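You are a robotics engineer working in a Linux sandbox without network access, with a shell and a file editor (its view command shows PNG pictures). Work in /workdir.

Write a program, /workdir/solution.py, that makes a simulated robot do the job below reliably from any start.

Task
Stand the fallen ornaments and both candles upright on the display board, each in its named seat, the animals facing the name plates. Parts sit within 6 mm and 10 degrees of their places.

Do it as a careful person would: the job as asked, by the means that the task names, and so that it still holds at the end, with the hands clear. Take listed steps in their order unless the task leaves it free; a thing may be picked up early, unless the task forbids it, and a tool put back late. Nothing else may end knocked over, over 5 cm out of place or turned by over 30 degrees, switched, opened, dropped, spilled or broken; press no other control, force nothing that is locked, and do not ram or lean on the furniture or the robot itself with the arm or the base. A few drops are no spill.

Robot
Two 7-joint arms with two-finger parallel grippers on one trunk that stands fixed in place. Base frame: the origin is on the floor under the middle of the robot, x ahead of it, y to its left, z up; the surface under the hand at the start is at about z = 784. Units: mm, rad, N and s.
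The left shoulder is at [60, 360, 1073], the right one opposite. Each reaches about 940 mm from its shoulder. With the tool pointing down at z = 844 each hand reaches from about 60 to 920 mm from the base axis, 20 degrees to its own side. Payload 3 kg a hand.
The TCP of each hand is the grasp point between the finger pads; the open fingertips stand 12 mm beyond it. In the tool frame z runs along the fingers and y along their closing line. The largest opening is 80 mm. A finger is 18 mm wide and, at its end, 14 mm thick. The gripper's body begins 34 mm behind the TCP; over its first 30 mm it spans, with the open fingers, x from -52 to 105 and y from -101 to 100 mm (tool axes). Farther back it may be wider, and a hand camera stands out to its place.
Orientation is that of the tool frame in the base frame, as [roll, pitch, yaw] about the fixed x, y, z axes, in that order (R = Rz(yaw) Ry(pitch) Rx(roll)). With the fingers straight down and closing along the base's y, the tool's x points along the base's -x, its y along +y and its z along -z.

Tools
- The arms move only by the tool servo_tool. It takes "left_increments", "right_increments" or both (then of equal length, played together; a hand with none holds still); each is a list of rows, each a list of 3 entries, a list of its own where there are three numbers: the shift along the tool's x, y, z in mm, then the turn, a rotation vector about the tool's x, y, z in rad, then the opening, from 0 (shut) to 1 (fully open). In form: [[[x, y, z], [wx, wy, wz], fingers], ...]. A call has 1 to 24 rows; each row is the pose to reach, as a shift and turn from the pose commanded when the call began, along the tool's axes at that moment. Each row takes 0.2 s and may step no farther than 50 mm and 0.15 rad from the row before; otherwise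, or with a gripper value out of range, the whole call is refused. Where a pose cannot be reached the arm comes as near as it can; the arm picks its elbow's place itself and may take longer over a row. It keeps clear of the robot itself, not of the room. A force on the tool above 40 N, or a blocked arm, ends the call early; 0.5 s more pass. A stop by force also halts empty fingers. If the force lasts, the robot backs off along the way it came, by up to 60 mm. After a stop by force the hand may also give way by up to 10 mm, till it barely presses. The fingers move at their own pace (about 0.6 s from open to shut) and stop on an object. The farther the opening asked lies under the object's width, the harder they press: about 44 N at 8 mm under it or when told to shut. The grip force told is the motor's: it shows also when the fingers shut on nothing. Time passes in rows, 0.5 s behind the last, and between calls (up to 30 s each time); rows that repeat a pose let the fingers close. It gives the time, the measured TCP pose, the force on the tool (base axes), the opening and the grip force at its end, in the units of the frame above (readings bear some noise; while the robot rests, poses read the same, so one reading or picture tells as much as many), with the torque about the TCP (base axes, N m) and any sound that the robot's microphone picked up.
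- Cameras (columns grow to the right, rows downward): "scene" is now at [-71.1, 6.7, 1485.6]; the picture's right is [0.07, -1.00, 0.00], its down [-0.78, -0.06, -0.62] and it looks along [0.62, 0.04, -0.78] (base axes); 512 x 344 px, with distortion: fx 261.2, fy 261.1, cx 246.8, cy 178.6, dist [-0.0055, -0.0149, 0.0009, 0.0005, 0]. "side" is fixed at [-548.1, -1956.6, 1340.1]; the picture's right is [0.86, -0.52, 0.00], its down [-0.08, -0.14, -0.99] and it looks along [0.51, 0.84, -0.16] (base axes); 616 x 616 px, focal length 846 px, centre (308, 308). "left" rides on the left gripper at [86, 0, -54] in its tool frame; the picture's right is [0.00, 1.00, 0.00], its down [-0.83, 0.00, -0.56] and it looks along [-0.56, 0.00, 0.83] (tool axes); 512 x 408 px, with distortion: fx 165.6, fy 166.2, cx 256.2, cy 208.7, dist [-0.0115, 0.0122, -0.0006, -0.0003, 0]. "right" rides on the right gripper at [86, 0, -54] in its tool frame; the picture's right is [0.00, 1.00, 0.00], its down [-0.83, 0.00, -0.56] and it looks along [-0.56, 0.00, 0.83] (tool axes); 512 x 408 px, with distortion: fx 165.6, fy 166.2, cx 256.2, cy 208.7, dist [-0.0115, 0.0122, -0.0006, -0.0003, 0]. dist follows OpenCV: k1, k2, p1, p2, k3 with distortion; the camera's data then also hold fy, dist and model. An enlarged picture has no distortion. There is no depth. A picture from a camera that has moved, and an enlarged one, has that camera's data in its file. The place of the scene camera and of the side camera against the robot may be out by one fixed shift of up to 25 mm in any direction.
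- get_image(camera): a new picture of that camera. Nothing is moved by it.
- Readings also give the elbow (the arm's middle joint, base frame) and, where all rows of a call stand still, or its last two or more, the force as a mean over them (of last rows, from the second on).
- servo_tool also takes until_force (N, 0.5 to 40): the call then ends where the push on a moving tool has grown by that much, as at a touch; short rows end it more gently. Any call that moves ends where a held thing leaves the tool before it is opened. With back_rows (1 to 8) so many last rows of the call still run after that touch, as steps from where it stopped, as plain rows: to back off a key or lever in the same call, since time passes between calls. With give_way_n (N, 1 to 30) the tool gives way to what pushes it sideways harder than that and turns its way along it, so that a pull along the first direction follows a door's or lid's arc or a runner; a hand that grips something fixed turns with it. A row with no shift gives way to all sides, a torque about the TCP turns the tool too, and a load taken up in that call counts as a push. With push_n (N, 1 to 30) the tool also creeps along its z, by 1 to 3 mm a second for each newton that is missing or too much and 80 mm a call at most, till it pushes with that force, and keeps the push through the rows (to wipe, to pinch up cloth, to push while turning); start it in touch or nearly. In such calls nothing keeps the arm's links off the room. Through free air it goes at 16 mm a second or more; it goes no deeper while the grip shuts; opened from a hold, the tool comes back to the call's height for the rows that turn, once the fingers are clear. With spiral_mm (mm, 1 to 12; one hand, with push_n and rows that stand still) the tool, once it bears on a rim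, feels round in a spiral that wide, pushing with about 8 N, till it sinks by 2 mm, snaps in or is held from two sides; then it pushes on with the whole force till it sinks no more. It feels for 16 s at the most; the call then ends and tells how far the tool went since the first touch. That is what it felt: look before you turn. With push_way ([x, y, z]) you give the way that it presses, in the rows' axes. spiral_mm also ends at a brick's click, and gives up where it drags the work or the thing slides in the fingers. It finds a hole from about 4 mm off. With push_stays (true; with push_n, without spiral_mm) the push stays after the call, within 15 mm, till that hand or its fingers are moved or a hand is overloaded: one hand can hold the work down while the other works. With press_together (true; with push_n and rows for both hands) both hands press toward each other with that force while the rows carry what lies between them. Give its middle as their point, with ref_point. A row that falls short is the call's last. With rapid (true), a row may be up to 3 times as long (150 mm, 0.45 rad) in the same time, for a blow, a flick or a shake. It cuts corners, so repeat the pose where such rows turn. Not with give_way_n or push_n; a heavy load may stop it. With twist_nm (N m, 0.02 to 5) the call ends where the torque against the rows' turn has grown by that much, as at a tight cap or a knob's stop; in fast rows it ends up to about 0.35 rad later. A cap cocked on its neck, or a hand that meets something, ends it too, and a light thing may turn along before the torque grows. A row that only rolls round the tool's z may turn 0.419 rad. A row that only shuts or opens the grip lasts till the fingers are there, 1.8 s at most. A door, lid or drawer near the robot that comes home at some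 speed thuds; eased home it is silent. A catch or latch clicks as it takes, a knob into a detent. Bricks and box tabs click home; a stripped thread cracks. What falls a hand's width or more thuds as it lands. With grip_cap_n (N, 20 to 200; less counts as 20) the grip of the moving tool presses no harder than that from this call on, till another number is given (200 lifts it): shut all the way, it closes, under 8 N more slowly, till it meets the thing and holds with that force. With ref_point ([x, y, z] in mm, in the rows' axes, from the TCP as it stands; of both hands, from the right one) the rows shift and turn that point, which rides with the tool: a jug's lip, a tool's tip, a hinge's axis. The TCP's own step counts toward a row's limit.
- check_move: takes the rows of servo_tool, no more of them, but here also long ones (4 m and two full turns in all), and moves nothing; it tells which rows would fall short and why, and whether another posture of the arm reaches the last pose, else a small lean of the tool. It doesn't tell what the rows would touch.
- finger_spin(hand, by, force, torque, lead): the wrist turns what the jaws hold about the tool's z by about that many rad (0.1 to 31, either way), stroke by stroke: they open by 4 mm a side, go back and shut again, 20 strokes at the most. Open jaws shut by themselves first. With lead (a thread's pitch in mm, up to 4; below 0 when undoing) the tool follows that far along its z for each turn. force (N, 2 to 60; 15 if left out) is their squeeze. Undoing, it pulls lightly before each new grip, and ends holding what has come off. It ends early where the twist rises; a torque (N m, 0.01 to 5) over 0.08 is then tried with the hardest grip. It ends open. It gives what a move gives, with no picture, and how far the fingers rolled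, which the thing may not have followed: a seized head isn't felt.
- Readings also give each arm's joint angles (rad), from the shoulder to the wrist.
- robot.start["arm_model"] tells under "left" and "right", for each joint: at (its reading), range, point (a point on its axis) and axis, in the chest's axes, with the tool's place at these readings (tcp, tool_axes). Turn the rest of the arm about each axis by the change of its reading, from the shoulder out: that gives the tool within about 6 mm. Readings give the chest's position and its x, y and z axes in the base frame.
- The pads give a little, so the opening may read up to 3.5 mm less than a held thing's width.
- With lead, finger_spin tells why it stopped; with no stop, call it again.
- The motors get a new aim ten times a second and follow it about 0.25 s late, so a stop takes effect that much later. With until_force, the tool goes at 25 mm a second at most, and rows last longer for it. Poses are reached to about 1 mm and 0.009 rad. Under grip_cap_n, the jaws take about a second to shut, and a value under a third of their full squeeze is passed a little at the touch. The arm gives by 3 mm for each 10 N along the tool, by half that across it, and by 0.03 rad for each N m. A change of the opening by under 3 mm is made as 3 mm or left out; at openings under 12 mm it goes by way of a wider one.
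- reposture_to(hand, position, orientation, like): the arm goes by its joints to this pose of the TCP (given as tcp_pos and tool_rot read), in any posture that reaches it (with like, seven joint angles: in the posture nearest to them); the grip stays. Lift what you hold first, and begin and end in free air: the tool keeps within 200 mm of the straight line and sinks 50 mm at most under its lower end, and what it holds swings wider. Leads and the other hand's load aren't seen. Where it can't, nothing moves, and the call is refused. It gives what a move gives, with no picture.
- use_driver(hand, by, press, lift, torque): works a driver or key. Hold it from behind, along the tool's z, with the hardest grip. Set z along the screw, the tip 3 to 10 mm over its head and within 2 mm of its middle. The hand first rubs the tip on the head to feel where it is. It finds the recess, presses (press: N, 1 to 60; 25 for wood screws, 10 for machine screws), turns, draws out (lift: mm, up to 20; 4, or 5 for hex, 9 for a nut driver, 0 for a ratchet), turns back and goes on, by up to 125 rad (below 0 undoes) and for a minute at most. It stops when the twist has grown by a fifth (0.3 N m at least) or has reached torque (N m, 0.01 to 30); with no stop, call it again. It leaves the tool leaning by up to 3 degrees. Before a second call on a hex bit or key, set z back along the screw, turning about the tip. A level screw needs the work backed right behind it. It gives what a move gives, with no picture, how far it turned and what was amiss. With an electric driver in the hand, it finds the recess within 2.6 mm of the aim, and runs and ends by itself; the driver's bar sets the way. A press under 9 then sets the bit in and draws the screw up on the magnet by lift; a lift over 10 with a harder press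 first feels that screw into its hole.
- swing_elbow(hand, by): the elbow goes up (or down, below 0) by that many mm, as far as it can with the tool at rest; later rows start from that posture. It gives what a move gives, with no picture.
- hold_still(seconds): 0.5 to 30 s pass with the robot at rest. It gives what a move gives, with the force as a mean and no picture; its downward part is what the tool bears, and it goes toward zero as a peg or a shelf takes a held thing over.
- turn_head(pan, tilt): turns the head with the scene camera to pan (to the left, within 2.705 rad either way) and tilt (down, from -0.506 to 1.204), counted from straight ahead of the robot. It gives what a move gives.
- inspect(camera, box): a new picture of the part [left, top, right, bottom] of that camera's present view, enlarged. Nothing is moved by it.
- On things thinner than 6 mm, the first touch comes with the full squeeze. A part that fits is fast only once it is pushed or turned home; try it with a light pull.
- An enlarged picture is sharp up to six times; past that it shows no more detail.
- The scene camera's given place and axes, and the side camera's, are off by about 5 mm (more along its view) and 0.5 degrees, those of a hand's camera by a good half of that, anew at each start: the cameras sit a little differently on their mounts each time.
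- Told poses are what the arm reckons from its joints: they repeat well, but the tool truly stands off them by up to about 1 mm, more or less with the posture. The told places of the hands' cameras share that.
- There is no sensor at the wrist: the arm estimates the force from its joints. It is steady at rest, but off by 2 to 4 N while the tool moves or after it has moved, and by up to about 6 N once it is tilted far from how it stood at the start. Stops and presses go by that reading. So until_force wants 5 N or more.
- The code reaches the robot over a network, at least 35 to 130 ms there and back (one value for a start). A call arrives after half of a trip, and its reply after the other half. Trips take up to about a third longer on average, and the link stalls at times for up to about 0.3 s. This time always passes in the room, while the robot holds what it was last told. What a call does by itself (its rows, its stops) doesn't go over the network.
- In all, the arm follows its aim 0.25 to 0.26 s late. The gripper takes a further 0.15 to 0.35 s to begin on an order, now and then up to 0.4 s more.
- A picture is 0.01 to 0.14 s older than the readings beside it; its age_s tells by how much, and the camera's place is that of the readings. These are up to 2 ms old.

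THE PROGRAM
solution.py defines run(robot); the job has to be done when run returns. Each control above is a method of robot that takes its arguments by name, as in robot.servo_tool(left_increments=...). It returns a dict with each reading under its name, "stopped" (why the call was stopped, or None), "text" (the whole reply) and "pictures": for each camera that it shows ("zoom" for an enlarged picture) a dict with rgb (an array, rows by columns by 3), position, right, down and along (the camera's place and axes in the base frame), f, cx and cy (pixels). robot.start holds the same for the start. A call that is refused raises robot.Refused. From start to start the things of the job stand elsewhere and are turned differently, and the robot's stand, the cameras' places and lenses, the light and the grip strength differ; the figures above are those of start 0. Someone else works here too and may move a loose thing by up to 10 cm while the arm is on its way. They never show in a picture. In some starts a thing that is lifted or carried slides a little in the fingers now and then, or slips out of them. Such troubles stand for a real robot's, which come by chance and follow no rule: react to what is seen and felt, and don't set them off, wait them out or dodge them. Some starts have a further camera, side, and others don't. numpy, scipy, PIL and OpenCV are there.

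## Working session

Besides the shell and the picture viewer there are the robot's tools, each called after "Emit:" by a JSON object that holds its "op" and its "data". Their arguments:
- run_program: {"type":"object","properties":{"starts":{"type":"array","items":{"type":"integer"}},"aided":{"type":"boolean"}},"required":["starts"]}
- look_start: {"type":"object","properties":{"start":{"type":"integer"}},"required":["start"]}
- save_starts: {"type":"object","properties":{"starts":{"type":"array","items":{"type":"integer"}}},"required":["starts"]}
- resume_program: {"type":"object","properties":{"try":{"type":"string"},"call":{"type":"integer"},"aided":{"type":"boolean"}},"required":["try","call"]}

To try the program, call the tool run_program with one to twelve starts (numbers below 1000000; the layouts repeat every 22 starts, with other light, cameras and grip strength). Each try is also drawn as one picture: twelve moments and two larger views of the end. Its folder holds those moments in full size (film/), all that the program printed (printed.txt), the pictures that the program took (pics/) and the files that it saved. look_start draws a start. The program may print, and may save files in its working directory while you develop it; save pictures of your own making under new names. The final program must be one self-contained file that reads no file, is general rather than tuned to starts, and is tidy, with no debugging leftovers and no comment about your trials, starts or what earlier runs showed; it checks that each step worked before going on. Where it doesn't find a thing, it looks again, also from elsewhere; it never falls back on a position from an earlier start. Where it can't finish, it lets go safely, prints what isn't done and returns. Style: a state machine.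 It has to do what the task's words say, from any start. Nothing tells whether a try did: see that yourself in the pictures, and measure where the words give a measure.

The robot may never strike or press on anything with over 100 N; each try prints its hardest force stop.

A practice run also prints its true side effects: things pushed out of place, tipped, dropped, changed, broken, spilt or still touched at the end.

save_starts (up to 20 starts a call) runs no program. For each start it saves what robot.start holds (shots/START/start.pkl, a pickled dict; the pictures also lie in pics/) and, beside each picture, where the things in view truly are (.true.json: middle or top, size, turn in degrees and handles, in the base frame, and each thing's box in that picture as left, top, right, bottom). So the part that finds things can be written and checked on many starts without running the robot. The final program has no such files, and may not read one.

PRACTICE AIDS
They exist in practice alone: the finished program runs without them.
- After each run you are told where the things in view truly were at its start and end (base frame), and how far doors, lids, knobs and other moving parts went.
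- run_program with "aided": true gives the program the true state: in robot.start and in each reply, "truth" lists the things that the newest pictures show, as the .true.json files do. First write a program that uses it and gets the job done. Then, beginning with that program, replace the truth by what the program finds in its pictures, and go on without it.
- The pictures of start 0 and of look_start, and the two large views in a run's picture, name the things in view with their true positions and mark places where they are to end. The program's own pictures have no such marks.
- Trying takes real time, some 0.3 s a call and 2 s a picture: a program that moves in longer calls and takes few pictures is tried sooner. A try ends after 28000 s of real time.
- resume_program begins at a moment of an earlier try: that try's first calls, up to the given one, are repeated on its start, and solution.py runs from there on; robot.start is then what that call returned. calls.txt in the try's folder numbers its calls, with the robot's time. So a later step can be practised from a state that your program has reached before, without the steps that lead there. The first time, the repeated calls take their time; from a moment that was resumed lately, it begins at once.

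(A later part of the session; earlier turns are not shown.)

```bash
cd /workdir && cat src/66_search.py src/70_plans.py
```

```text
GOOD, SURE = 0.7, 0.5
MOST_SETBACKS = 6
SEARCH_ORDER = ("flowers", "tiger", "spray", "candle", "lion", "panda", "rhino")


def zoom_on(camera, shape, frame, margin=25):
    if shape.leafy and camera.hand:
        return camera.look([(*apply(frame, Z * 50), 100)])
    return camera.look([(*apply(frame, shape.centre), shape.radius + margin)])


def overview(cell):
    corners = [(x, y, 30, 150) for x in (-220, 300) for y in (-330, 330)] + [(345, 0, 150, 80)]
    return cell.cameras["scene"].look(move_balls(cell.board, np.array(corners, float)))


def spot_freshener(cell, view):
    """Finds the air freshener, a tall pale can behind the board that the hands must keep clear of."""
    probes = [((0, 27 * side, z), (0, 49 * side, z), 0.1) for side in (1, -1) for z in range(15, 200, 20)]
    probes += [((-12, y, z), (-out, y, 0), 0.08) for y in (-12, 0, 12) for z, out in ((6, 20), (14, 28))]
    probes += [((26, y, 208), (56, y, 212), 0.17) for y in (-12, 0, 12)]
    inner, outer, weights = (np.array(column, float) for column in zip(*probes))
    places = apply(cell.board, [(x, y, -BOARD_THICKNESS) for x in range(100, 386, 5) for y in range(-330, 351, 5)])
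    ahead = unit((places - view.eye) * (1, 1, 0))
    axes = np.stack([ahead, np.cross(Z, ahead), np.broadcast_to(Z, ahead.shape)], 1)
    inner, outer, paleness = places[:, None] + inner @ axes, places[:, None] + outer @ axes, view.tones @ np.float32((1, -2, 3))
    scores = (np.clip(view.sample(paleness, inner) - view.sample(paleness, outer), -0.4, 0.4) * view.inside(outer)) @ weights
    for thing in cell.placed():
        scores[cdist(places, apply(thing.pose, thing.shape.spheres[:, :3])).min(1) < 35] = 0
    best = (scores > scores.max() - 0.08) & (np.linalg.norm(places - places[scores.argmax()], axis=1) < 40)
    if scores.max() > 0.8:
        cell.freshener = pose(cell.board[:3, :3], places[best].mean(0))


def sightings(cell, thing, view):
    """Places on the table where the picture has the thing's colour and no other thing is known."""
    shape, places = thing.shape, []
    others = np.vstack([(0, 0, -1e4, 0)] + [move_balls(other.pose, other.shape.balls[other.shape.balls[:, 3] < 17])
                                            for other in cell.placed(thing)])
    height = cell.board[2, 3] + (80 if shape.leafy else 5)
    for ray in spots(view, shape):
        place = view.eye + ray * (height - view.eye[2]) / min(ray[2], -0.05)
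        if cell.on_table(place + shape.leafy * 60 * unit(cell.board[:3, 3] - place)) and view.sees(place[None], [others])[0]:
            places.append(place)
    return places


def identify(cell, thing, view, place):
    """How the thing would best lie about this place to explain the picture: (agreement, pose)."""
    shape, screens, found = thing.shape, cell.screens(thing), [(0.0, None)]
    place = next((seen for seen in sightings(cell, thing, view) if np.linalg.norm(seen - place) < shape.radius + 10), place)
    for guess in guesses(view, shape, unit(place - view.eye), cell.ground(place), screens):
        guess = shifted(guess, Z * (cell.ground(apply(guess, shape.centre)) - cell.ground(place)))
        for reaches in (NEAR_SEARCH, WIDE_SEARCH):
            frame = fit_resting(shape, guess, [view], screens, reaches)
            if all(np.linalg.norm(apply(frame, shape.centre) - other.centre) > 28 for other in cell.placed(thing)):
                found.append((agreement(shape, frame, view, screens), frame))
    return max(found, key=lambda one: one[0])


def search(cell, thing, view):
    """Looks for the thing in a wide picture, and more closely wherever that has its colour."""
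    found = [(SURE, None)]
    for place in sightings(cell, thing, view)[:4]:
        close = view.camera.look([(*place, thing.shape.radius + 45)])
        found.append(identify(cell, thing, close, place))
        if found[-1][0] > GOOD:
            break
    thing.pose = max(found, key=lambda one: one[0])[1]


def confirm(cell, thing, view):
    """Checks that the thing is still where it was. If it has been moved, its pose is renewed or dropped."""
    shape, screens = thing.shape, cell.screens(thing)
    for closely in (False, True):
        view = zoom_on(view.camera, shape, thing.pose) if closely else view
        frame = fit_resting(shape, thing.pose, [view], screens)
        score, (distance, angle) = agreement(shape, frame, view, screens), difference(frame, thing.pose, shape.centre)
        if score > SURE and distance < 9 and angle < 12:
            return
    if view.sees(shape.outline(thing.pose, view.eye)[0], screens).mean() > 0.45:
        thing.pose, thing.seat = frame if score > GOOD else None, None


def sweep(cell, missing):
    """Looks for things that the head does not see from above each part of the table."""
    for x, y in itertools.product((-170, 60, 260), (-240, 0, 240)):
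        hand = cell.hands["left" if y > 0 else "right"]
        if any(thing.pose is None for thing in missing):
            hand.other.park()
            reach = plan_look(hand, apply(cell.board, [(x, y, 0)]), 330)
            if reach:
                reach.enter()
                view = cell.cameras[hand.name].look([(*apply(cell.board, (x, y, 0)), 220)])
                for thing in missing:
                    if thing.pose is None:
                        search(cell, thing, view)
    for thing in missing:
        thing.setbacks += 2 * (thing.pose is None)


def survey(cell):
    """Brings the places of all things up to date, with both hands out of the way."""
    for hand in cell.hands.values():
        hand.park()
    view = overview(cell)
    for thing in cell.placed():
        confirm(cell, thing, view)
    for thing in sorted(cell.things, key=lambda thing: SEARCH_ORDER.index(thing.name)):
        if thing.pose is None:
            search(cell, thing, view)
    spot_freshener(cell, view)
    sweep(cell, [thing for thing in cell.things if thing.pose is None and thing.setbacks < MOST_SETBACKS])


def locate(cell, thing, views):
    """Fits a thing that rests somewhere to the views, the newest first; that one has to bear it out."""
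    shape, screens = thing.shape, cell.screens(thing)
    frames = [fit_resting(shape, thing.pose, views[:1], screens, reaches) for reaches in (NEAR_SEARCH, WIDE_SEARCH)]
    found = [(agreement(shape, frame, views[0], screens), frame) for frame in frames]
    if max(score for score, _ in found) < GOOD and not shape.leafy:
        score, frame = identify(cell, thing, views[0], thing.centre)
        found.append((score - 0.08, frame))
    score, frame = max(found, key=lambda one: one[0])
    if score < SURE:
        thing.pose = thing.seat = None
        search(cell, thing, views[0].camera.look())
        raise Trouble(f"the {thing.name} is not where it was")
    current = views[:1] + [view for view in views[1:] if np.less(difference(
        frame, fit_resting(shape, frame, [view], screens), shape.centre), (5 if view.camera.hand else 10, 10)).all()]
    thing.pose = fit_resting(shape, frame, current, screens)


def examine(cell, thing):
    """Takes a close look at the thing with a hand's camera. Returns the views that it was fitted to."""
    shape = thing.shape
    views = [zoom_on(cell.cameras["scene"], shape, thing.pose)]
    points = apply(thing.pose, shape.spheres[::1 + len(shape.spheres) // 12, :3])
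    for hand in sorted(cell.hands.values(), key=lambda hand: np.linalg.norm(hand.arm.shoulder - thing.centre)):
        reach = plan_look(hand, points, 200, [views[0].eye], thing)
        if reach:
            hand.other.park()
            reach.enter()
            views.insert(0, zoom_on(cell.cameras[hand.name], shape, thing.pose, 40))
            break
    locate(cell, thing, views)
    return views


# ------------------------------------------------------------------ planning

APPROACH, HOVER = 70.0, 45.0
SEAT_LEAN = 41
STANDING_HEADROOM = 6.0
PURPOSES = {"seat": 0.0, "stand": 3.0, "pass": 3.5, "lay": 14.0, "shift": 0.0}
MEETING_PLACES = ((370, 0, 900), (370, 0, 960))


def approaches(tools):
    return np.stack([backed(tools, distance) for distance in (APPROACH, 40, 15, 0)], 1)


def descents(tools):
    return np.stack([shifted(tools, Z * height) for height in (HOVER, 20, 0)], 1)


def clearance(obstacles, tools, opening):
    """The least clearance of the hand over each row of tool poses (n, k, 4, 4)."""
    flat = tools.reshape(-1, 4, 4)
    gaps = [obstacles.hand_gap(flat[first:first + 200], opening) for first in range(0, len(flat), 200)]
    return np.concatenate(gaps).reshape(tools.shape[:2]).min(1)


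def seats_directly(shape, grasp):
    return shape.leafy or grasp.lean <= SEAT_LEAN


def plan_lowering(hand, thing, grasp, places, costs, room):
    """A reach that sets the held thing down at one of the places, with this much room round it."""
    cell, tools = hand.cell, places @ grasp.tool
    obstacles, ways = cell.obstacles(hand, thing, parked=True), descents(tools)
    others = np.vstack([(0, 0, -1e4, 0), *cell.screens(thing)])
    costs = costs + crowding(clearance(obstacles, np.concatenate([ways, approaches(tools)], 1), grasp.opening), 2, 10)
    costs += crowding(obstacles.hand_gap(ways[:, 0], grasp.opening), 5, 25) / 2
    for number in np.flatnonzero(np.isfinite(costs)):
        balls = move_balls(places[number], thing.shape.balls)
        costs[number] += crowding(ball_gaps(balls[None], others)[0], room, 2 * room + 10)
        costs[number] += crowding(obstacles.ball_gap(balls[None] + (0, 0, HOVER, 0))[0], 3, 10)
    reach = next(reaches(hand, ways, costs, obstacles, 48), None)
    if reach:
        reach.place = places[reach.number]
    return reach


def plan_seating(hand, thing, grasp):
    """A reach that sets the held thing into a free seat of its name; the reach's seat says which."""
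    cell = hand.cell
    seats, places = zip(*[(seat, place) for seat in cell.free_seats(thing) for place in seat.poses(cell.board)])
    costs = np.array([grasp.lean / 30 + 0.002 * seat.centre[1] * -np.sign(hand.arm.shoulder[1]) for seat in seats])
    reach = plan_lowering(hand, thing, grasp, np.array(places), costs, 2)
    if reach:
        reach.seat = seats[reach.number]
    return reach


def plan_putting(hand, thing, grasp, rotation):
    """A reach that puts the held thing on the free table before the board, tilted as by the rotation."""
    cell, shape = hand.cell, thing.shape
    wanted = 240 if shape.leafy else np.clip(cell.free_seats(thing)[0].centre[1], -120, 120)
    sites = list(itertools.product((-150, -200), range(-240, 241, 80), range(0, 360, 30)))
    places = np.array([cell.board @ shape.resting(turn(Z, yaw) @ rotation, (x, y, -BOARD_THICKNESS)) for x, y, yaw in sites])
    costs = np.array([abs(y - wanted) / 300 + (-150 - x) / 150 for x, y, _ in sites])
    return plan_lowering(hand, thing, grasp, places, costs, 35)


def plan_shifting(hand, thing, grasp, frame):
    """A reach that lays the thing down as it lay at this pose, but a little farther from the others."""
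    cell, shape = hand.cell, thing.shape
    others, obstacles = np.vstack([(0, 0, -1e4, 0), *cell.screens(thing)]), cell.obstacles(hand, thing, parked=True)
    shifts = np.array([(x, y, 0) for x in (-5, -15, -30) for y in range(-30, -81, -10)]) @ cell.board[:3, :3].T
    places = np.array([shifted(frame, shift) for shift in shifts])
    ways, feet = approaches(places @ grasp.tool), apply(inverse(cell.board) @ places, shape.spheres[:, :3])
    costs = np.linalg.norm(shifts, axis=1) / 150 + crowding(ball_gaps(move_balls(places, shape.balls), others), 5, 80)
    costs += crowding(clearance(obstacles, ways, grasp.opening), 2, 10)
    costs += crowding((feet[..., :2] - FURNITURE[0][0][:2]).min((1, 2)), 25, 50)
    costs += crowding((np.abs(feet[..., :2]) - BOARD_HALF).max(2).min(1), 6, 12) + crowding(-shifts[:, 0], 0, 15) / 2
    reach = next(reaches(hand, ways, costs, obstacles), None)
    if reach:
        reach.place = places[reach.number]
    return reach


def mutual_gaps(one, other, relative, fine=False):
    """Gaps between two grippers, for poses (n, 4, 4) of the other in the frame of the one."""
    def gaps(gripper, frames, of):
        return gripper.boxes.distance(apply(frames, (of.fine_points if fine else of.points)[:, :3])).min(1)

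    return np.minimum(gaps(one, relative, other), gaps(other, inverse(relative), one))


def passing_gap(given, taken, relative):
    """The least gap between the grippers while the taker comes in and the giver draws back."""
    coming = np.array([backed(relative, distance) for distance in (0, 12, 30, 60)])
    going = np.array([shifted(relative, Z * distance) for distance in (0, 12, 30, 60)])
    return min(mutual_gaps(Gripper.at(given.width), Gripper.at(taken.opening), coming, True).min(),
               mutual_gaps(Gripper.at(given.opening), Gripper.at(taken.width), going, True).min())


@functools.cache
def takings(shape):
    """The grasps by which a second hand may take a thing over, as tool poses in its frame."""
    options = [(grasp, variant @ grasp.tool) for grasp in shape.grasps if seats_directly(shape, grasp)
               for variant in shape.variants(np.eye(4))]
    return [grasp for grasp, _ in options], np.array([tool for _, tool in options])


@functools.cache
def partners(shape, grasp):
    """The best grasps for taking the thing from a hand that holds it like this, with what they cost."""
    grasps, tools = takings(shape)
    relative, own = inverse(grasp.tool) @ tools, np.array([other.cost + other.lean / 30 for other in grasps])
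    narrowest = Gripper.at(min(other.opening for other in grasps))
    least, found = own + crowding(mutual_gaps(Gripper.at(grasp.width), narrowest, relative), 2.5, 10), []
    for number in np.argsort(least)[:min(60, np.isfinite(least).sum())]:
        if len(found) > 1 and least[number] > found[1][0]:
            break
        other = grasps[number]
        cost = own[number] + crowding(passing_gap(grasp, other, relative[number]), 2.5, 10)
        if np.isfinite(cost):
            found = sorted(found + [(float(cost), Grasp(tools[number], other.width, other.cost))], key=lambda one: one[0])
    return found


def meeting_poses(giver, grasp, other):
    """Poses of a thing between the hands, such that each hand comes from its own side and from above."""
    ahead, side = grasp.tool[:3, 2], np.sign(giver.arm.shoulder[1])
    own = tool_pose((grasp.tool[:3, 3] + other.tool[:3, 3]) / 2, ahead + other.tool[:3, 2], other.tool[:3, 2] - ahead)
    attitudes = list(itertools.product((0, 30, -30, 60, -60), (0, 30, 60), (0, 25, -25)))
    frames = [pose(turn(Z, yaw) @ turn(Y, -pitch) @ turn(X, roll)) @ tool_pose((0, 0, 0), -Z, Y * side) @ inverse(own)
              for yaw, pitch, roll in attitudes]
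    costs = [np.abs(attitude) @ (0.004, 0.002, 0.004) + place[2] / 100 for place in MEETING_PLACES for attitude in attitudes]
    return np.array([shifted(frame, place) for place in MEETING_PLACES for frame in frames]), np.array(costs) - min(costs)


def plan_pass(giver, thing, grasp):
    """The giver's reach to a meeting of the hands; with it comes the taker's reach."""
    cell, taker, obstacles = giver.cell, giver.other, giver.cell.obstacles(without=thing)
    for _, other in partners(thing.shape, grasp)[:3]:
        if not plan_seating(taker, thing, other):
            continue
        frames, costs = meeting_poses(giver, grasp, other)
        giving, taking = approaches(frames @ grasp.tool), approaches(frames @ other.tool)
        costs += crowding(np.minimum(clearance(obstacles, giving, grasp.opening), clearance(obstacles, taking, other.opening)), 15, 35)
        costs += sum(hand.arm.postures(ways[:, -1])[1].min(1) for hand, ways in ((giver, giving), (taker, taking))) * 0.7
        for gives in itertools.islice(reaches(giver, giving, costs, obstacles, 24), 6):
            arm = giver.solid(gives.joints[-1], gripper=False)[1]
            way, arms = taking[[gives.number]], Obstacles(obstacles.boxes.boxes, [obstacles.balls, *arm])
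            takes = next(reaches(taker, way, crowding(clearance(arms, way, other.opening), 8, 20), arms), None)
            if takes and Obstacles([(np.eye(4), *ROBOT_STAND)], taker.solid(takes.joints[-1], gripper=False)[1]).hand_gap(
                    giving[gives.number], grasp.opening).min() > 8:
                gives.takes, takes.grasp = takes, other
                gives.cost = (gives.cost + takes.cost) / 2
                return gives
    return None


def plan_onward(hand, thing, grasp, purpose, picked_at):
    if purpose == "seat":
        return plan_seating(hand, thing, grasp)
    if purpose == "pass":
        return plan_pass(hand, thing, grasp)
    if purpose == "shift":
        return plan_shifting(hand, thing, grasp, picked_at)
    return plan_putting(hand, thing, grasp, np.eye(3) if purpose == "stand" else picked_at[:3, :3])


def purpose_cost(shape, grasp, purpose):
    """How ill a grasp suits a purpose: to seat the thing, stand it up, pass it on, lay it aside or shift it."""
    if purpose == "seat":
        return grasp.lean / 30 if seats_directly(shape, grasp) else np.inf
    if purpose == "stand":
        return float(crowding(grasp.headroom, STANDING_HEADROOM, 16))
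    if purpose == "pass":
        return partners(shape, grasp)[0][0] if not shape.leafy and partners(shape, grasp) else np.inf
    return 0.0


def pick_obstacles(cell, thing):
    """What a hand must keep clear of to grip the thing, the ground that it lies on included."""
    ground = pose(None, (*thing.centre[:2], min(thing.shape.lowest(thing.pose), cell.ground(thing.centre) + 3)))
    return cell.obstacles(without=thing, more=[(ground, (-70, -70, -9), (70, 70, 0))])


def pick_options(cell, thing):
    """The grasps that there is room for: each with the thing's pose that it belongs to, its way in and its cost."""
    shape, obstacles, options = thing.shape, pick_obstacles(cell, thing), []
    frames, floor = shape.variants(thing.pose), thing.shape.lowest(thing.pose)
    for grasp in shape.grasps:
        tools = frames @ grasp.tool
        lowest = apply(tools, Gripper.at(grasp.opening).points[:, :3])[..., 2].min(1)
        options += [(grasp, frames[k], tools[k]) for k in np.flatnonzero((lowest > floor + 1) & (tools[:, 2, 2] < 0.15))]
    if not options:
        return [], [], None, np.zeros(0)
    grasps, frames, tools = zip(*options)
    ways, openings = approaches(np.array(tools)), np.array([grasp.opening for grasp in grasps])
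    costs, everything = np.array([grasp.cost for grasp in grasps]), cell.obstacles()
    for opening in set(openings):
        same = openings == opening
        passed = np.concatenate([ways[same], shifted(ways[same, -1:], Z * 30)], 1)
        costs[same] += crowding(clearance(obstacles, passed, opening), 1.5, 9)
        costs[same] += crowding(clearance(everything, ways[same, :1], opening), 4, 25) / 2
    return grasps, frames, ways, costs


def plan_pick(cell, thing, purposes):
    """The best reach to grip the thing for one of the purposes; with it come its grasp and purpose."""
    grasps, frames, ways, costs = pick_options(cell, thing)
    best = None
    for purpose in purposes if np.isfinite(costs).any() else ():
        bound = min(best.cost - PURPOSES[purpose] if best else np.inf, np.sort(costs)[:24][-1] if purpose == "pass" else np.inf)
        totals = np.array([cost + PURPOSES[purpose] + purpose_cost(thing.shape, grasp, purpose) if cost <= bound and cost < np.inf
                           else np.inf for grasp, cost in zip(grasps, costs)])
        for hand in cell.hands.values():
            tried = set()
            for reach in reaches(hand, ways, totals, cell.obstacles(hand, parked=True)):
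                grasp = grasps[reach.number]
                if len(tried) > 8 or (best and reach.cost > best.cost):
                    break
                onward = None if grasp in tried else plan_onward(hand, thing, grasp, purpose, frames[reach.number])
                tried.add(grasp)
                if onward:
                    reach.cost += onward.cost / 2
                    reach.grasp, reach.place, reach.purpose = grasp, frames[reach.number], purpose
                    best = reach if best is None or reach.cost < best.cost else best
                    break
    return best
```

```bash
cd /workdir && cat src/80_skills.py src/90_job.py dev/trace.py dev/record.py dev/offline.py dev/fake.py dev/view.py dev/plan0.py
```

```text
# ------------------------------------------------------------------ handling

RIM_HEIGHT = 3.2
RIM_SEARCH = ((0, 0), (0, 0), (2, 0), (-2, 0), (0, 2), (0, -2), (2.5, 2.5), (-2.5, -2.5), (2.5, -2.5), (-2.5, 2.5))


def nearest(frames, frame):
    return min(frames, key=lambda one: difference(one, frame)[1])


def departs(a, b, distance, angle):
    return np.greater(difference(a, b), (distance, angle)).any()


def grip(hand, thing, grasp, frame):
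    """Shuts the fingers on the thing at this pose, and checks by their opening that they hold it as meant."""
    width = hand.shut()
    if not grasp.width - 9 < width < min(grasp.width + 6, grasp.opening - 3):
        raise Trouble(f"the {hand.name} hand met {width:.0f} mm in place of the {thing.name}'s {grasp.width:.0f} mm")
    off = apply(inverse(frame @ grasp.tool), hand.tool[:3, 3]) * (1, 0, 1)
    hand.load, hand.grasp = thing, Grasp(grasp.tool @ pose(None, off), grasp.width)


def pick_up(thing, reach, views):
    """Grips the thing. Returns False, without touching it, if a last look calls for another plan."""
    hand, grasp, shape = reach.hand, reach.grasp, thing.shape
    cell = hand.cell
    hand.other.park()
    hand.open(grasp.opening)
    reach.enter()
    views.insert(0, zoom_on(cell.cameras[hand.name], shape, thing.pose, 40))
    locate(cell, thing, views)
    place = nearest(shape.variants(thing.pose), reach.place)
    goal = place @ grasp.tool
    if departs(goal, reach.goal, 8, 8) or clearance(pick_obstacles(cell, thing), approaches(goal[None]), grasp.opening)[0] < 0:
        return False
    if hand.line(backed(goal, 45), 10, PULL_N) or hand.feel(goal) > 4:
        raise Trouble(f"the {hand.name} hand met something on its way to the {thing.name}")
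    grip(hand, thing, grasp, place)
    thing.pose, thing.seat, thing.picked_at = None, None, place
    thing.picks += 1
    return True


def measure_load(hand, *helpers):
    """Sees how the held thing sits in the fingers, with the hand's own camera and the others named."""
    cell, shape, tool, believed = hand.cell, hand.load.shape, hand.tool, hand.load_pose
    views = [zoom_on(cell.cameras[name], shape, believed) for name in (hand.name, *helpers)]
    pads, screens, found = backed(tool, -PAD_MIDDLE), cell.screens(), []
    for slide, tilt in itertools.product((0, 8, -8), (0, 18, -18, 40, -40)):
        guess = pads @ pose(turn(Y, tilt), unit(inverse(pads)[:3, 2] * (1, 0, 1) + 1e-6) * -slide) @ inverse(pads) @ believed
        for reaches in (NEAR_SEARCH, WIDE_SEARCH):
            frame = fit(shape, guess, views, HELD_PLAY, screens, reaches, pads)
            scores = [agreement(shape, frame, view, screens) for view in views]
            found.append((0.5 * (max(scores) + np.mean(scores)) - abs(tilt) / 1000 - abs(slide) / 400, frame))
        if max(score for score, _ in found) > GOOD:
            break
    score, frame = max(found, key=lambda one: one[0])
    if score > 0.35:
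        hand.grasp = Grasp(inverse(frame) @ tool, hand.grasp.width)
    return views


def hand_over(gives):
    """Passes the held thing to the other hand. Returns False if it has moved in the fingers too far for this plan."""
    giver, taker, grasp = gives.hand, gives.takes.hand, gives.takes.grasp
    thing, planned = giver.load, giver.grasp
    giver.travel(gives.joints[-1], gives.goal)
    taker.open(grasp.opening)
    gives.takes.enter()
    measure_load(giver, taker.name)
    goal = giver.load_pose @ grasp.tool
    if departs(giver.grasp.tool, planned.tool, 12, 15) or passing_gap(giver.grasp, grasp, inverse(giver.tool) @ goal) < 1.5:
        return False
    if taker.line(backed(goal, 45), 10, PULL_N) or taker.feel(goal) > 4:
        raise Trouble(f"the {taker.name} hand met something on its way to the {thing.name}")
    grip(taker, thing, grasp, giver.load_pose)
    let_go(giver)
    taker.check({"stopped": None})
    return True


def let_go(hand):
    """Opens the fingers and draws the hand back along them."""
    opening = hand.grasp.opening
    hand.load = hand.grasp = None
    hand.open(opening)
    hand.line(backed(hand.tool, APPROACH), 6, PULL_N)


def lower(hand, goal):
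    """Feels down to the goal and a little beyond. Returns how far above it the held thing came to bear."""
    hand.settle(shifted(goal, Z * (POCKET_DEPTH + 4)))
    hand.feel(shifted(goal, -Z * 7), 2)
    return hand.tool[2, 3] - goal[2, 3]


def set_down(reach):
    """Sets the held thing on the reach's place. Returns False if it has moved in the fingers too far for this plan."""
    hand, thing, place = reach.hand, reach.hand.load, reach.place
    cell = hand.cell
    hand.other.park()
    reach.enter()
    for attempt, aside in enumerate(RIM_SEARCH if reach.seat else RIM_SEARCH[:1]):
        for height in (HOVER, 16)[bool(attempt):]:
            if hand.line(shifted(place @ hand.grasp.tool, Z * height), 6, PULL_N):
                raise Trouble(f"the {thing.name} met something on its way down")
            measure_load(hand, "scene")
            goal = place @ hand.grasp.tool
            if departs(goal, reach.goal, 15, 15) or clearance(cell.obstacles(hand), descents(goal[None]), hand.grasp.opening)[0] < 0:
                return False
        if reach.seat:
            view = cell.cameras[hand.name].look([(*place[:3, 3], 100)])
            screens = cell.screens() + [move_balls(hand.tool, hand.load_balls())]
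            board, met = calibrate(cell.board, [view], NEARBY_PLAY, FIXED, screens)
            goal = shifted(board @ inverse(cell.board) @ goal if met > 0.5 else goal, (*aside, 0))
        if lower(hand, goal) < RIM_HEIGHT or not reach.seat:
            thing.pose = hand.load_pose
            let_go(hand)
            return True
    raise Trouble(f"the {thing.name} does not go into its seat")


def shift_aside(hand):
    """Lifts the gripped thing a little and lays it down farther from the others."""
    thing, start = hand.load, hand.tool
    reach = plan_shifting(hand, thing, hand.grasp, thing.picked_at)
    if reach:
        shift = (reach.place - thing.picked_at)[:3, 3]
        hand.line(shifted(start, Z * 12 + shift * (0.5, 0, 0)), 4, PULL_N)
        hand.line(shifted(start, Z * 12 + shift), 5, PULL_N)
        hand.feel(shifted(hand.tool, Z * (start[2, 3] - hand.tool[2, 3])), 2)
    thing.pose = shifted(thing.picked_at, (hand.tool - start)[:3, 3] * (1, 1, 0))
    let_go(hand)


def check_seat(cell, thing, views):
    """Measures whether the thing stands in a free seat of its name, and notes that seat."""
    thing.seat = None
    for seat in cell.free_seats(thing) if is_upright(thing.pose) else ():
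        places = seat.poses(cell.board)
        if difference(places[0], thing.pose)[0] < 12:
            frame = fit(thing.shape, thing.pose, views, SEATED_PLAY, cell.screens(thing))
            off = inverse(nearest(places, frame)) @ frame
            tilt, yaw = math.acos(min(1, off[2, 2])) / DEG, 0 if seat.round else math.atan2(off[1, 0], off[0, 0]) / DEG
            if np.linalg.norm(off[:2, 3]) < 4.5 and off[2, 3] < RIM_HEIGHT and tilt < 4.5 and abs(yaw) < 7:
                thing.seat = seat
    return thing.seat is not None


# --------------------------------------------------------- the state machine

MOST_TROUBLES, MOST_PICKS, MOST_REPLANS = 30, 8, 4
WAYS_TO_SEAT = ("seat", "stand", "pass")
POT_ROOM = 40.0


class Job:
    """Each state is a method that does one step, checks it and returns the next state."""

    def __init__(self, robot):
        self.cell = Cell(robot)
        self.aligned = False
        self.thing = self.purposes = self.views = self.reach = None
        self.replans = self.troubles = self.shifts = 0

    @property
    def holder(self):
        return next((hand for hand in self.cell.hands.values() if hand.load), None)

    def run(self):
        state = self.align
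        while state:
            try:
                state = state()
            except Trouble as trouble:
                print(f"{state.__name__}: {trouble}")
                self.troubles += 1
                if self.thing:
                    self.thing.setbacks += 1
                state = self.recover if self.troubles < MOST_TROUBLES else self.finish

    def align(self):
        align_cameras(self.cell)
        self.aligned = True
        return self.survey

    def survey(self):
        self.thing = None
        survey(self.cell)
        return self.choose

    def agenda(self):
        """What to try next, the best first: things, each with the purposes to pick it up for."""
        waiting = [thing for thing in self.cell.placed()
                   if not thing.seat and thing.setbacks < MOST_SETBACKS and thing.picks < MOST_PICKS]
        small, pots = ([thing for thing in waiting if thing.shape.leafy == leafy] for leafy in (False, True))
        crowded = [pot for pot in pots if any(ball_gaps(thing.balls[None], pot.balls)[0] < POT_ROOM for thing in small)]
        return ([(pot, ("shift",)) for pot in crowded if self.shifts < 1] + [(thing, WAYS_TO_SEAT) for thing in small]
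                + [(pot, ("shift",)) for pot in pots if small and self.shifts < 3]
                + [(thing, ("lay",)) for thing in small] + [(pot, WAYS_TO_SEAT) for pot in pots])

    def choose(self):
        for self.thing, self.purposes in self.agenda():
            self.views = examine(self.cell, self.thing)
            if check_seat(self.cell, self.thing, self.views):
                return self.survey
            self.reach, self.replans = plan_pick(self.cell, self.thing, self.purposes), 0
            if self.reach:
                return self.pick
        lost = [thing for thing in self.cell.things if thing.pose is None and thing.setbacks < MOST_SETBACKS]
        return self.survey if lost else self.finish

    def count_replan(self):
        self.replans += 1
        if self.replans > MOST_REPLANS:
            self.replans = 0
            raise Trouble(f"no plan for the {self.thing.name} holds")

    def pick(self):
        if not pick_up(self.thing, self.reach, self.views):
            self.count_replan()
            self.reach.hand.withdraw()
            self.reach = plan_pick(self.cell, self.thing, self.purposes)
            return self.pick if self.reach else self.choose
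        self.purposes = (self.reach.purpose,)
        return self.shift if self.reach.purpose == "shift" else self.lift

    def shift(self):
        self.shifts += 1
        shift_aside(self.holder)
        return self.recover

    def lift(self):
        self.holder.withdraw()
        measure_load(self.holder, "scene")
        return self.route

    def route(self):
        """Plans where the held thing goes next, as it now sits in the fingers."""
        hand, thing = self.holder, self.thing
        purposes = ("lay",) if thing.setbacks >= MOST_SETBACKS else ("seat", *self.purposes, *WAYS_TO_SEAT, "lay")
        for purpose in dict.fromkeys(purposes):
            if purpose != "shift" and np.isfinite(purpose_cost(thing.shape, hand.grasp, purpose)):
                self.reach = plan_onward(hand, thing, hand.grasp, purpose, thing.picked_at)
                if self.reach:
                    return self.pass_on if purpose == "pass" else self.place
        return self.abandon

    def pass_on(self):
        if not hand_over(self.reach):
            self.count_replan()
            self.holder.other.withdraw()
            self.holder.other.park()
            return self.route
        self.purposes = ("stand",)
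        self.holder.other.withdraw()
        self.holder.other.park()
        return self.lift

    def place(self):
        if not set_down(self.reach):
            self.count_replan()
            self.holder.withdraw()
            return self.route
        self.reach.hand.withdraw()
        return self.verify if self.reach.seat else self.survey

    def verify(self):
        cell, thing = self.cell, self.thing
        if not check_seat(cell, thing, examine(cell, thing)):
            raise Trouble(f"the {thing.name} does not stand in its seat")
        print(f"the {thing.name} stands in its seat")
        return self.survey

    def abandon(self):
        """Lowers the held thing straight down until it bears on something, and lets go."""
        hand = self.holder
        hand.feel(shifted(hand.tool, Z * (TABLE_HEIGHT - 5 - self.thing.shape.lowest(hand.load_pose))))
        self.thing.pose = hand.load_pose
        let_go(hand)
        raise Trouble(f"there was no way on for the {self.thing.name}")

    def recover(self):
        """Frees the hands, and goes on with what one of them holds or else with a new look round."""
        for hand in self.cell.hands.values():
            if hand.lost_load:
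                hand.load = hand.grasp = None
            if not hand.load and hand.fingers == 0:
                hand.open(max(hand.width + 12, 30))
        for hand in sorted(self.cell.hands.values(), key=lambda hand: hand.load is not None) if self.cell.board is not None else ():
            hand.withdraw()
        if not self.holder:
            return self.survey if self.aligned else self.align
        self.holder.other.park()
        return self.lift if self.thing.setbacks < MOST_SETBACKS + 2 else self.abandon

    def finish(self):
        """Lets go, takes the hands clear and tells what is not done."""
        steps = [self.abandon] * bool(self.holder)
        steps += [step for hand in self.cell.hands.values() for step in (hand.withdraw, hand.park)] * self.aligned
        for step in steps:
            try:
                step()
            except Trouble as trouble:
                print(f"finish: {trouble}")
        undone = [thing.name for thing in self.cell.things if not thing.seat]
        print("Not done: " + ", ".join(undone) if undone else "All things stand in their seats.")


def run(robot):
    Job(robot).run()

# ---- development tracing
NAMES={'spray':'spray','candle':'gold candle','flowers':'flower pot'}
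def truth_of(c,name,near):
    T=[x for x in c.readings.get('truth') or () if NAMES.get(name,name) in x['name']]
    return min(T,key=lambda x:np.linalg.norm(x['centre']-near)) if T else None
def vs_truth(c,name,frame):
    if frame is None: return None
    ce=apply(frame,SHAPES[name].centre); x=truth_of(c,name,ce)
    return x and f"err{(ce-x['centre']).round(1)} tilt {math.degrees(math.acos(min(1,frame[2,2]))):.0f}/{x['tilt']} yaw {math.degrees(math.atan2(frame[1,0],frame[0,0])):.0f}/{x['yaw']}"
CALLS=[0]; T0=time.time()
_call=Cell.call
def _c(s,control,**a):
    CALLS[0]+=1; r=_call(s,control,**a)
    if r['stopped']: 
        h=a.get('hand') or ('left' if 'left_increments' in a else 'right')
        log('      stop',CALLS[0],control,h,r['stopped'][:70],np.array(r[h+'_tcp_pos']),np.array(r[h+'_contact_force']))
    snd=[l for l in r['text'].split('\n') if 'sound' in l.lower() or 'heard' in l.lower()]
    if snd: log('      SOUND',CALLS[0],snd)
    return r
Cell.call=_c
def wrap_state(name):
    f=getattr(Job,name)
    @functools.wraps(f)
    def g(s):
        TAG[0]=name+' '+(s.thing.name if s.thing else ''); t=time.process_time()
        log(f"{name} {s.thing.name if s.thing else ''} call {CALLS[0]} view {len(REC)} t {s.cell.readings['time_s']:.0f} real {time.time()-T0:.0f}")
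        try: r=f(s)
        except Trouble as e: log('   TROUBLE',e); raise
        if name in('choose','route') and s.reach and r.__name__ in('pick','place','pass_on'):
            q=s.reach; g_=q.grasp or (q.takes and q.takes.grasp)
            log('   plan',s.thing.name,q.hand.name,q.purpose or r.__name__,f'cost {q.cost:.1f}',six(q.goal).round(),g_ and f'at {g_.tool[:3,3].round()} lean {g_.lean:.0f} w {g_.width:.0f}')
        if name=='survey':
            log('   '+'; '.join(f"{t.name} {'SEAT' if t.seat else None if t.pose is None else t.centre.round()}" for t in s.cell.things))
        if name=='verify' and STOP_AFTER and s.thing.name==STOP_AFTER: return None
        return r
    setattr(Job,name,g)
for n in 'align survey choose pick shift lift route pass_on place verify abandon recover finish'.split(): wrap_state(n)
_locate=locate
def locate(cell,thing,views):
    old=thing.pose; _locate(cell,thing,views)
    log('   locate',thing.name,[v.number for v in views],np.array([agreement(thing.shape,thing.pose,v,cell.screens(thing)) for v in views]),'moved',np.array(difference(old,thing.pose,thing.shape.centre)),vs_truth(cell,thing.name,thing.pose))
_ml=measure_load
def measure_load(hand,*h):
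    old=hand.load_pose; t=time.process_time(); v=_ml(hand,*h); d=inverse(hand.tool)@hand.load_pose@inverse(old)@hand.tool
    log('   load',hand.load.name,[x.number for x in v],np.array([agreement(hand.load.shape,hand.load_pose,x,hand.cell.screens()) for x in v]),'moved',six(d).round(1),vs_truth(hand.cell,hand.load.name,hand.load_pose),f'w {hand.width} {time.process_time()-t:.1f}s')
    for x in v: REC[x.number]['fitted']=(hand.load.name,hand.load_pose)
    return v
_grip=grip
def grip(hand,thing,grasp,frame):
    log('   grip off',six(inverse(frame@grasp.tool)@hand.tool).round(1),'force',hand.reading('contact_force'))
    _grip(hand,thing,grasp,frame); log('   grip',hand.width,round(grasp.width,1),hand.reading('gripper_force'),hand.reading('contact_force'))
_lower=lower
def lower(hand,goal):
    r=_lower(hand,goal); log('   lower',round(r,1),six(inverse(goal)@hand.tool).round(1),hand.reading('contact_force')); return r
_cal=calibrate
def calibrate(board,views,bp,cp,screens=()):
    b,m=_cal(board,views,bp,cp,screens); log('   board',[v.number for v in views],six(inverse(board)@b),round(m,2)); return b,m
_cs=check_seat
def check_seat(cell,thing,views):
    r=_cs(cell,thing,views)
    for seat in SEATS:
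        if seat.name==thing.name and difference(seat.poses(cell.board)[0],thing.pose)[0]<20:
            f=fit(thing.shape,thing.pose,views,SEATED_PLAY,cell.screens(thing)); log('   seat',r,six(inverse(nearest(seat.poses(cell.board),f))@f).round(1),vs_truth(cell,thing.name,f))
    return r
_pg=passing_gap
STOP_AFTER=None
def run(robot):
    j=Job(robot)
    try: j.run()
    finally: dump(j.cell); log('end',CALLS[0],len(REC),j.cell.readings['time_s'],time.time()-T0,time.process_time())

import pickle,time
np.set_printoptions(precision=2,suppress=True,linewidth=200)
def six(T): return np.r_[T[:3,3],Rotation.from_matrix(T[:3,:3]).as_euler('xyz',degrees=True)]
REC=[]; TAG=['']; LOG=open('log.txt','w')
def log(*a): print(*a,file=LOG,flush=True)
_vi=View.__init__
def _vinit(s,camera,picture,boxes,balls):
    _vi(s,camera,picture,boxes,balls); c=camera.cell; s.number=len(REC)
    REC.append(dict(picture={**{k:picture[k] for k in('position','right','down','along','f','cx','cy')},'jpg':cv2.imencode('.jpg',picture['rgb'],[cv2.IMWRITE_JPEG_QUALITY,97,cv2.IMWRITE_JPEG_SAMPLING_FACTOR,cv2.IMWRITE_JPEG_SAMPLING_FACTOR_444])[1]},cam=camera.name,boxes=boxes,balls=balls,tag=TAG[0],
      truth=c.readings.get('truth'),error=camera.error.copy(),cast=camera.cast.copy(),board=c.board,time=c.readings['time_s'],
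      things=[(t.name,t.pose) for t in c.things],seats=[t.seat and SEATS.index(t.seat) for t in c.things],freshener=c.freshener,hands={n:(h.tool,h.width,h.joints,h.load and h.load.name,h.load and h.load_pose) for n,h in c.hands.items()}))
View.__init__=_vinit
def dump(c):
    pickle.dump(dict(views=REC,board=c.board,errors={n:k.error for n,k in c.cameras.items()},casts={n:k.cast for n,k in c.cameras.items()},
       start={k:v for k,v in c.robot.start.items() if k!='pictures'}),open('rec.pkl','wb'))
import pickle,sys,time,json,glob
sys.path.insert(0,'/workdir/tools')
from grid import grid
np.set_printoptions(precision=2,suppress=True,linewidth=200)
class OffCam:
    def __init__(s,name): s.name=name; s.error=np.eye(4); s.cast=np.zeros(3); s.hand=name in HANDS
def old_views(run,cams):
    out=[]
    for p in pickle.load(open(f'/workdir/runs/{run}/shots.pkl','rb')):
        if p['cam'] not in cams: continue
        boxes=[]
        for h,T,w in (('left',p['TL'],p['wl']),('right',p['TR'],p['wr'])): boxes+=(Gripper.at(w).in_view if h==p['cam'] else Gripper.at(w).boxes).moved(T)
        v=View(cams[p['cam']],p,boxes,np.vstack([move_balls(T,WRIST_BALLS) for T in (p['TL'],p['TR'])])); v.tag=p['tag']; v.rgb=p['rgb']; out.append(v)
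    return out
def draw(v,pts,size=320,zoom=True,cols=None):
    uv=v.pixels(pts)
    if not len(uv): return np.zeros((size,size,3),np.uint8)
    c=(uv.min(0)+uv.max(0))/2; k=size/(np.ptp(uv,axis=0).max()*1.3)
    if not zoom: c=v.size/2; k=size/v.size.max()
    M=np.array([[k,0,size/2-k*c[0]],[0,k,size/2-k*c[1]]])
    im=cv2.warpAffine(v.rgb[:,:,::-1].copy(),M,(size,size),flags=cv2.INTER_CUBIC); im=cv2.convertScaleAbs(im,alpha=110/max(im.mean(),50))
    for i,u in enumerate(uv@M[:,:2].T+M[:,2]): cv2.circle(im,tuple((u*8).astype(int)),5,(255,0,255) if cols is None or cols[i] else (0,255,0),-1,cv2.LINE_AA,3)
    return im
def six(T): return np.r_[T[:3,3],Rotation.from_matrix(T[:3,:3]).as_euler('xyz',degrees=True)]
def load_rec(run,final=True):
    d=pickle.load(open(glob.glob(f'/workdir/runs/{run}*/rec.pkl')[0],'rb')); cams={n:OffCam(n) for n in('left','right','scene')}
    for n,c in cams.items(): c.error=d['errors'][n]; c.cast=d['casts'][n]
    d['cams']=cams
    def view(i):
        r=d['views'][i]; p=dict(r['picture']); p['rgb']=cv2.imdecode(p['jpg'],1)
        v=View(cams[r['cam']],p,r['boxes'],r['balls']); v.rgb=p['rgb']; v.tag=r['tag']; v.rec=r; v.number=i; return v
    d['view']=view; d['tags']=[(r['cam'],r['tag']) for r in d['views']]
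    d['of']=lambda tag,hand: [view(i) for i,(c,t) in enumerate(d['tags']) if t==tag and (c!='scene')==hand]
    return d
def known(d,i,name=None,k=0):
    r=d['views'][i]; P=[p for n,p in r['things'] if n==name]; return P[k]
def screens_of(d,i,name,k=0):
    r=d['views'][i]; skip=[j for j,(n,p) in enumerate(r['things']) if n==name][k]
    return [move_balls(p,SHAPES[n].balls) for j,(n,p) in enumerate(r['things']) if j!=skip and p is not None]
def show(v,shape,frame,size=280,screens=()):
    p=shape.outline(frame,v.eye)[0]; return draw(v,p,size,cols=v.sees(p,screens))
def true_of(d,name):
    out={}
    for r in d['views']:
        for t in r['truth'] or ():
            if name in t['name'] and 'small' not in t['name'] and 'snuffer' not in t['name']: out[tuple(np.round(np.array(t['centre'])/30))]=t
    return list(out.values())
def cell_at(d,i,n=0):
    c=Cell(FakeRobot(n)); r=d['views'][i]; c.board=d['board']; c.freshener=r['freshener']
    for t,(_,p),s in zip(c.things,r['things'],r['seats']): t.pose=p; t.seat=None if s is None else SEATS[s]
    for h in c.hands.values(): c.robot.set(h.name,h.arm.outline(h.home[None])[0][0],h.home)
    c.readings.update(c.robot.r); return c
import pickle
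class FakeRefused(Exception): pass
class FakeRobot:
    Refused=FakeRefused
    def __init__(s,n):
        s.start=pickle.load(open(f'/workdir/shots/{n}/start.pkl','rb'))
        import json; s.start['truth']=json.load(open(f'/workdir/shots/{n}/pics/000_scene.true.json'))['things']
        s.r={k:v for k,v in s.start.items() if k not in('pictures','truth','arm_model')}; s.r['stopped']=None
        ch=pose(np.array(s.start['chest axes']).T,s.start['chest position']); s.arm={h:Arm(s.start['arm_model'][h],ch) for h in HANDS}; s.trace=[]
    def T(s,h): return pose(Rotation.from_euler('xyz',s.r[h+'_tool_rot']).as_matrix(),s.r[h+'_tcp_pos'])
    def set(s,h,T,q):
        s.r[h+'_tcp_pos']=T[:3,3].tolist(); s.r[h+'_tool_rot']=Rotation.from_matrix(T[:3,:3]).as_euler('xyz').tolist(); s.r[h+'_joint angles']=list(q)
    def reposture_to(s,hand,position,orientation,like):
        s.r['time_s']+=1+np.abs(np.array(like)-s.r[hand+'_joint angles']).max()/.6; s.trace.append((hand,np.round(position)))
        s.set(hand,pose(Rotation.from_euler('xyz',orientation).as_matrix(),position),like); return dict(s.r)
    def servo_tool(s,left_increments=None,right_increments=None,**kw):
        for h,rows in (('left',left_increments),('right',right_increments)):
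            if rows:
                T=s.T(h)@twist(np.r_[rows[-1][0],rows[-1][1]]); q=s.arm[h].follow(np.array(s.r[h+'_joint angles']),T[None]); s.r['time_s']+=.5+.2*len(rows)
                if q is not None: s.set(h,T,q[0])
                s.r[h+'_width']=80*rows[-1][2]
        return dict(s.r)
    def get_image(s,**k): return dict(s.r)
    inspect=get_image
d=load_rec(sys.argv[1]); ims=[]
for a in sys.argv[2:]:
    i=int(a.split(':')[0]); v=d['view'](i); r=v.rec
    if 'fitted' in r: name,f=r['fitted']
    else:
        name=a.split(':')[1] if ':' in a else r['tag'].split()[-1]
        P=[p for n,p in d['views'][min(i+1,len(d['views'])-1)]['things'] if n==name and p is not None]
        f=min(P,key=lambda p:np.linalg.norm(v.pixels(p[None,:3,3])-v.size/2)) if P else None
    im=v.rgb[:,:,::-1].copy(); im=cv2.convertScaleAbs(im,alpha=120/max(im.mean(),50)); k=400/im.shape[1]; im=cv2.resize(im,(400,int(im.shape[0]*k)),interpolation=cv2.INTER_AREA)
    if f is not None:
        p=SHAPES[name].outline(f,v.eye)[0]; s=v.sees(p,[move_balls(f,SHAPES[name].foliage)])
        for u,q in zip(v.pixels(p)*k,s): cv2.circle(im,tuple(np.clip(u*8,-9999,9999).astype(int)),5,(255,0,255) if q else (0,255,0),-1,cv2.LINE_AA,3)
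    cv2.putText(im,f"{i} {r['cam']} {r['tag']}",(3,14),0,.45,(0,255,255),1); ims.append(np.pad(im,((0,320-im.shape[0]),(0,0),(0,0))))
while len(ims)%4: ims.append(ims[0]*0)
cv2.imwrite('/workdir/viz/m.png',np.vstack([np.hstack(ims[i:i+4]) for i in range(0,len(ims),4)]))
BASE=None
def layout(n):
    global BASE
    if BASE is None:
        d=load_rec('016_start13'); BASE=d['views'][-1]['things'],json.load(open('/workdir/shots/13/pics/000_scene.true.json'))['things']
    c=Cell(FakeRobot(n)); T={}
    for f in glob.glob(f'/workdir/shots/{n}/pics/*.true.json'):
        for t in json.load(open(f))['things']: T[t['name'],t.get('tilt',0)<10]=t
    by=T['display board',True]['centre'][1]; c.board=pose(None,(518,by,801))
    for t,(name,p) in zip(c.things,BASE[0]):
        key={'spray':'room spray bottle','candle':'gold candle','flowers':'artificial flower pot'}.get(name,'toy '+name); up=p[2,2]>.7
        a=[x for x in BASE[1] if x['name']==key and (x['tilt']<10)==up][0]; b=T[key,up]
        t.pose=pose(turn(Z,b['yaw']-a['yaw']),b['centre'])@pose(None,-np.array(a['centre']))@p
    F=T.get(('air freshener',True)); c.freshener=pose(None,(*F['centre'][:2],784) if F else (850,by+270,784))
    for h in c.hands.values(): c.robot.set(h.name,h.arm.outline(h.home[None])[0][0],h.home)
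    c.readings.update(c.robot.r); return c,F is not None
def say(r):
    return f"{r.hand.name[0]} {r.purpose} c{r.cost:.1f} at{r.grasp.tool[:3,3].round()} lean{r.grasp.lean:.0f}/{math.degrees(math.acos(min(1,-r.goal[2,2]))):.0f} w{r.grasp.width:.0f}"
def play(n):
    c,F=layout(n); print('start',n,'freshener',F); j=Job(c.robot); j.cell=c
    for k in range(20):
        t0=time.time()
        for t,p in j.agenda():
            r=plan_pick(c,t,p)
            if r: break
            print('   --',t.name,p)
        else: break
        o=plan_onward(r.hand,t,r.grasp,r.purpose,r.place); s=say(r); t.picks+=1
        if r.purpose=='shift': j.shifts+=1; s+=f' {(o.place-t.pose)[:3,3]}'
        if r.purpose=='pass':
            g=o.takes.grasp; s+=f" -> at{g.tool[:3,3].round()} lean{g.lean:.0f} pc{partners(t.shape,r.grasp)[0][0]:.1f} c{o.cost:.1f}"; o=plan_seating(r.hand.other,t,g)
        print('  ',t.name,s,f'on{o.cost:.1f} {time.time()-t0:.1f}s'); t.pose,t.seat=o.place,o.seat
    print('undone',[t.name for t in c.things if not t.seat])
```

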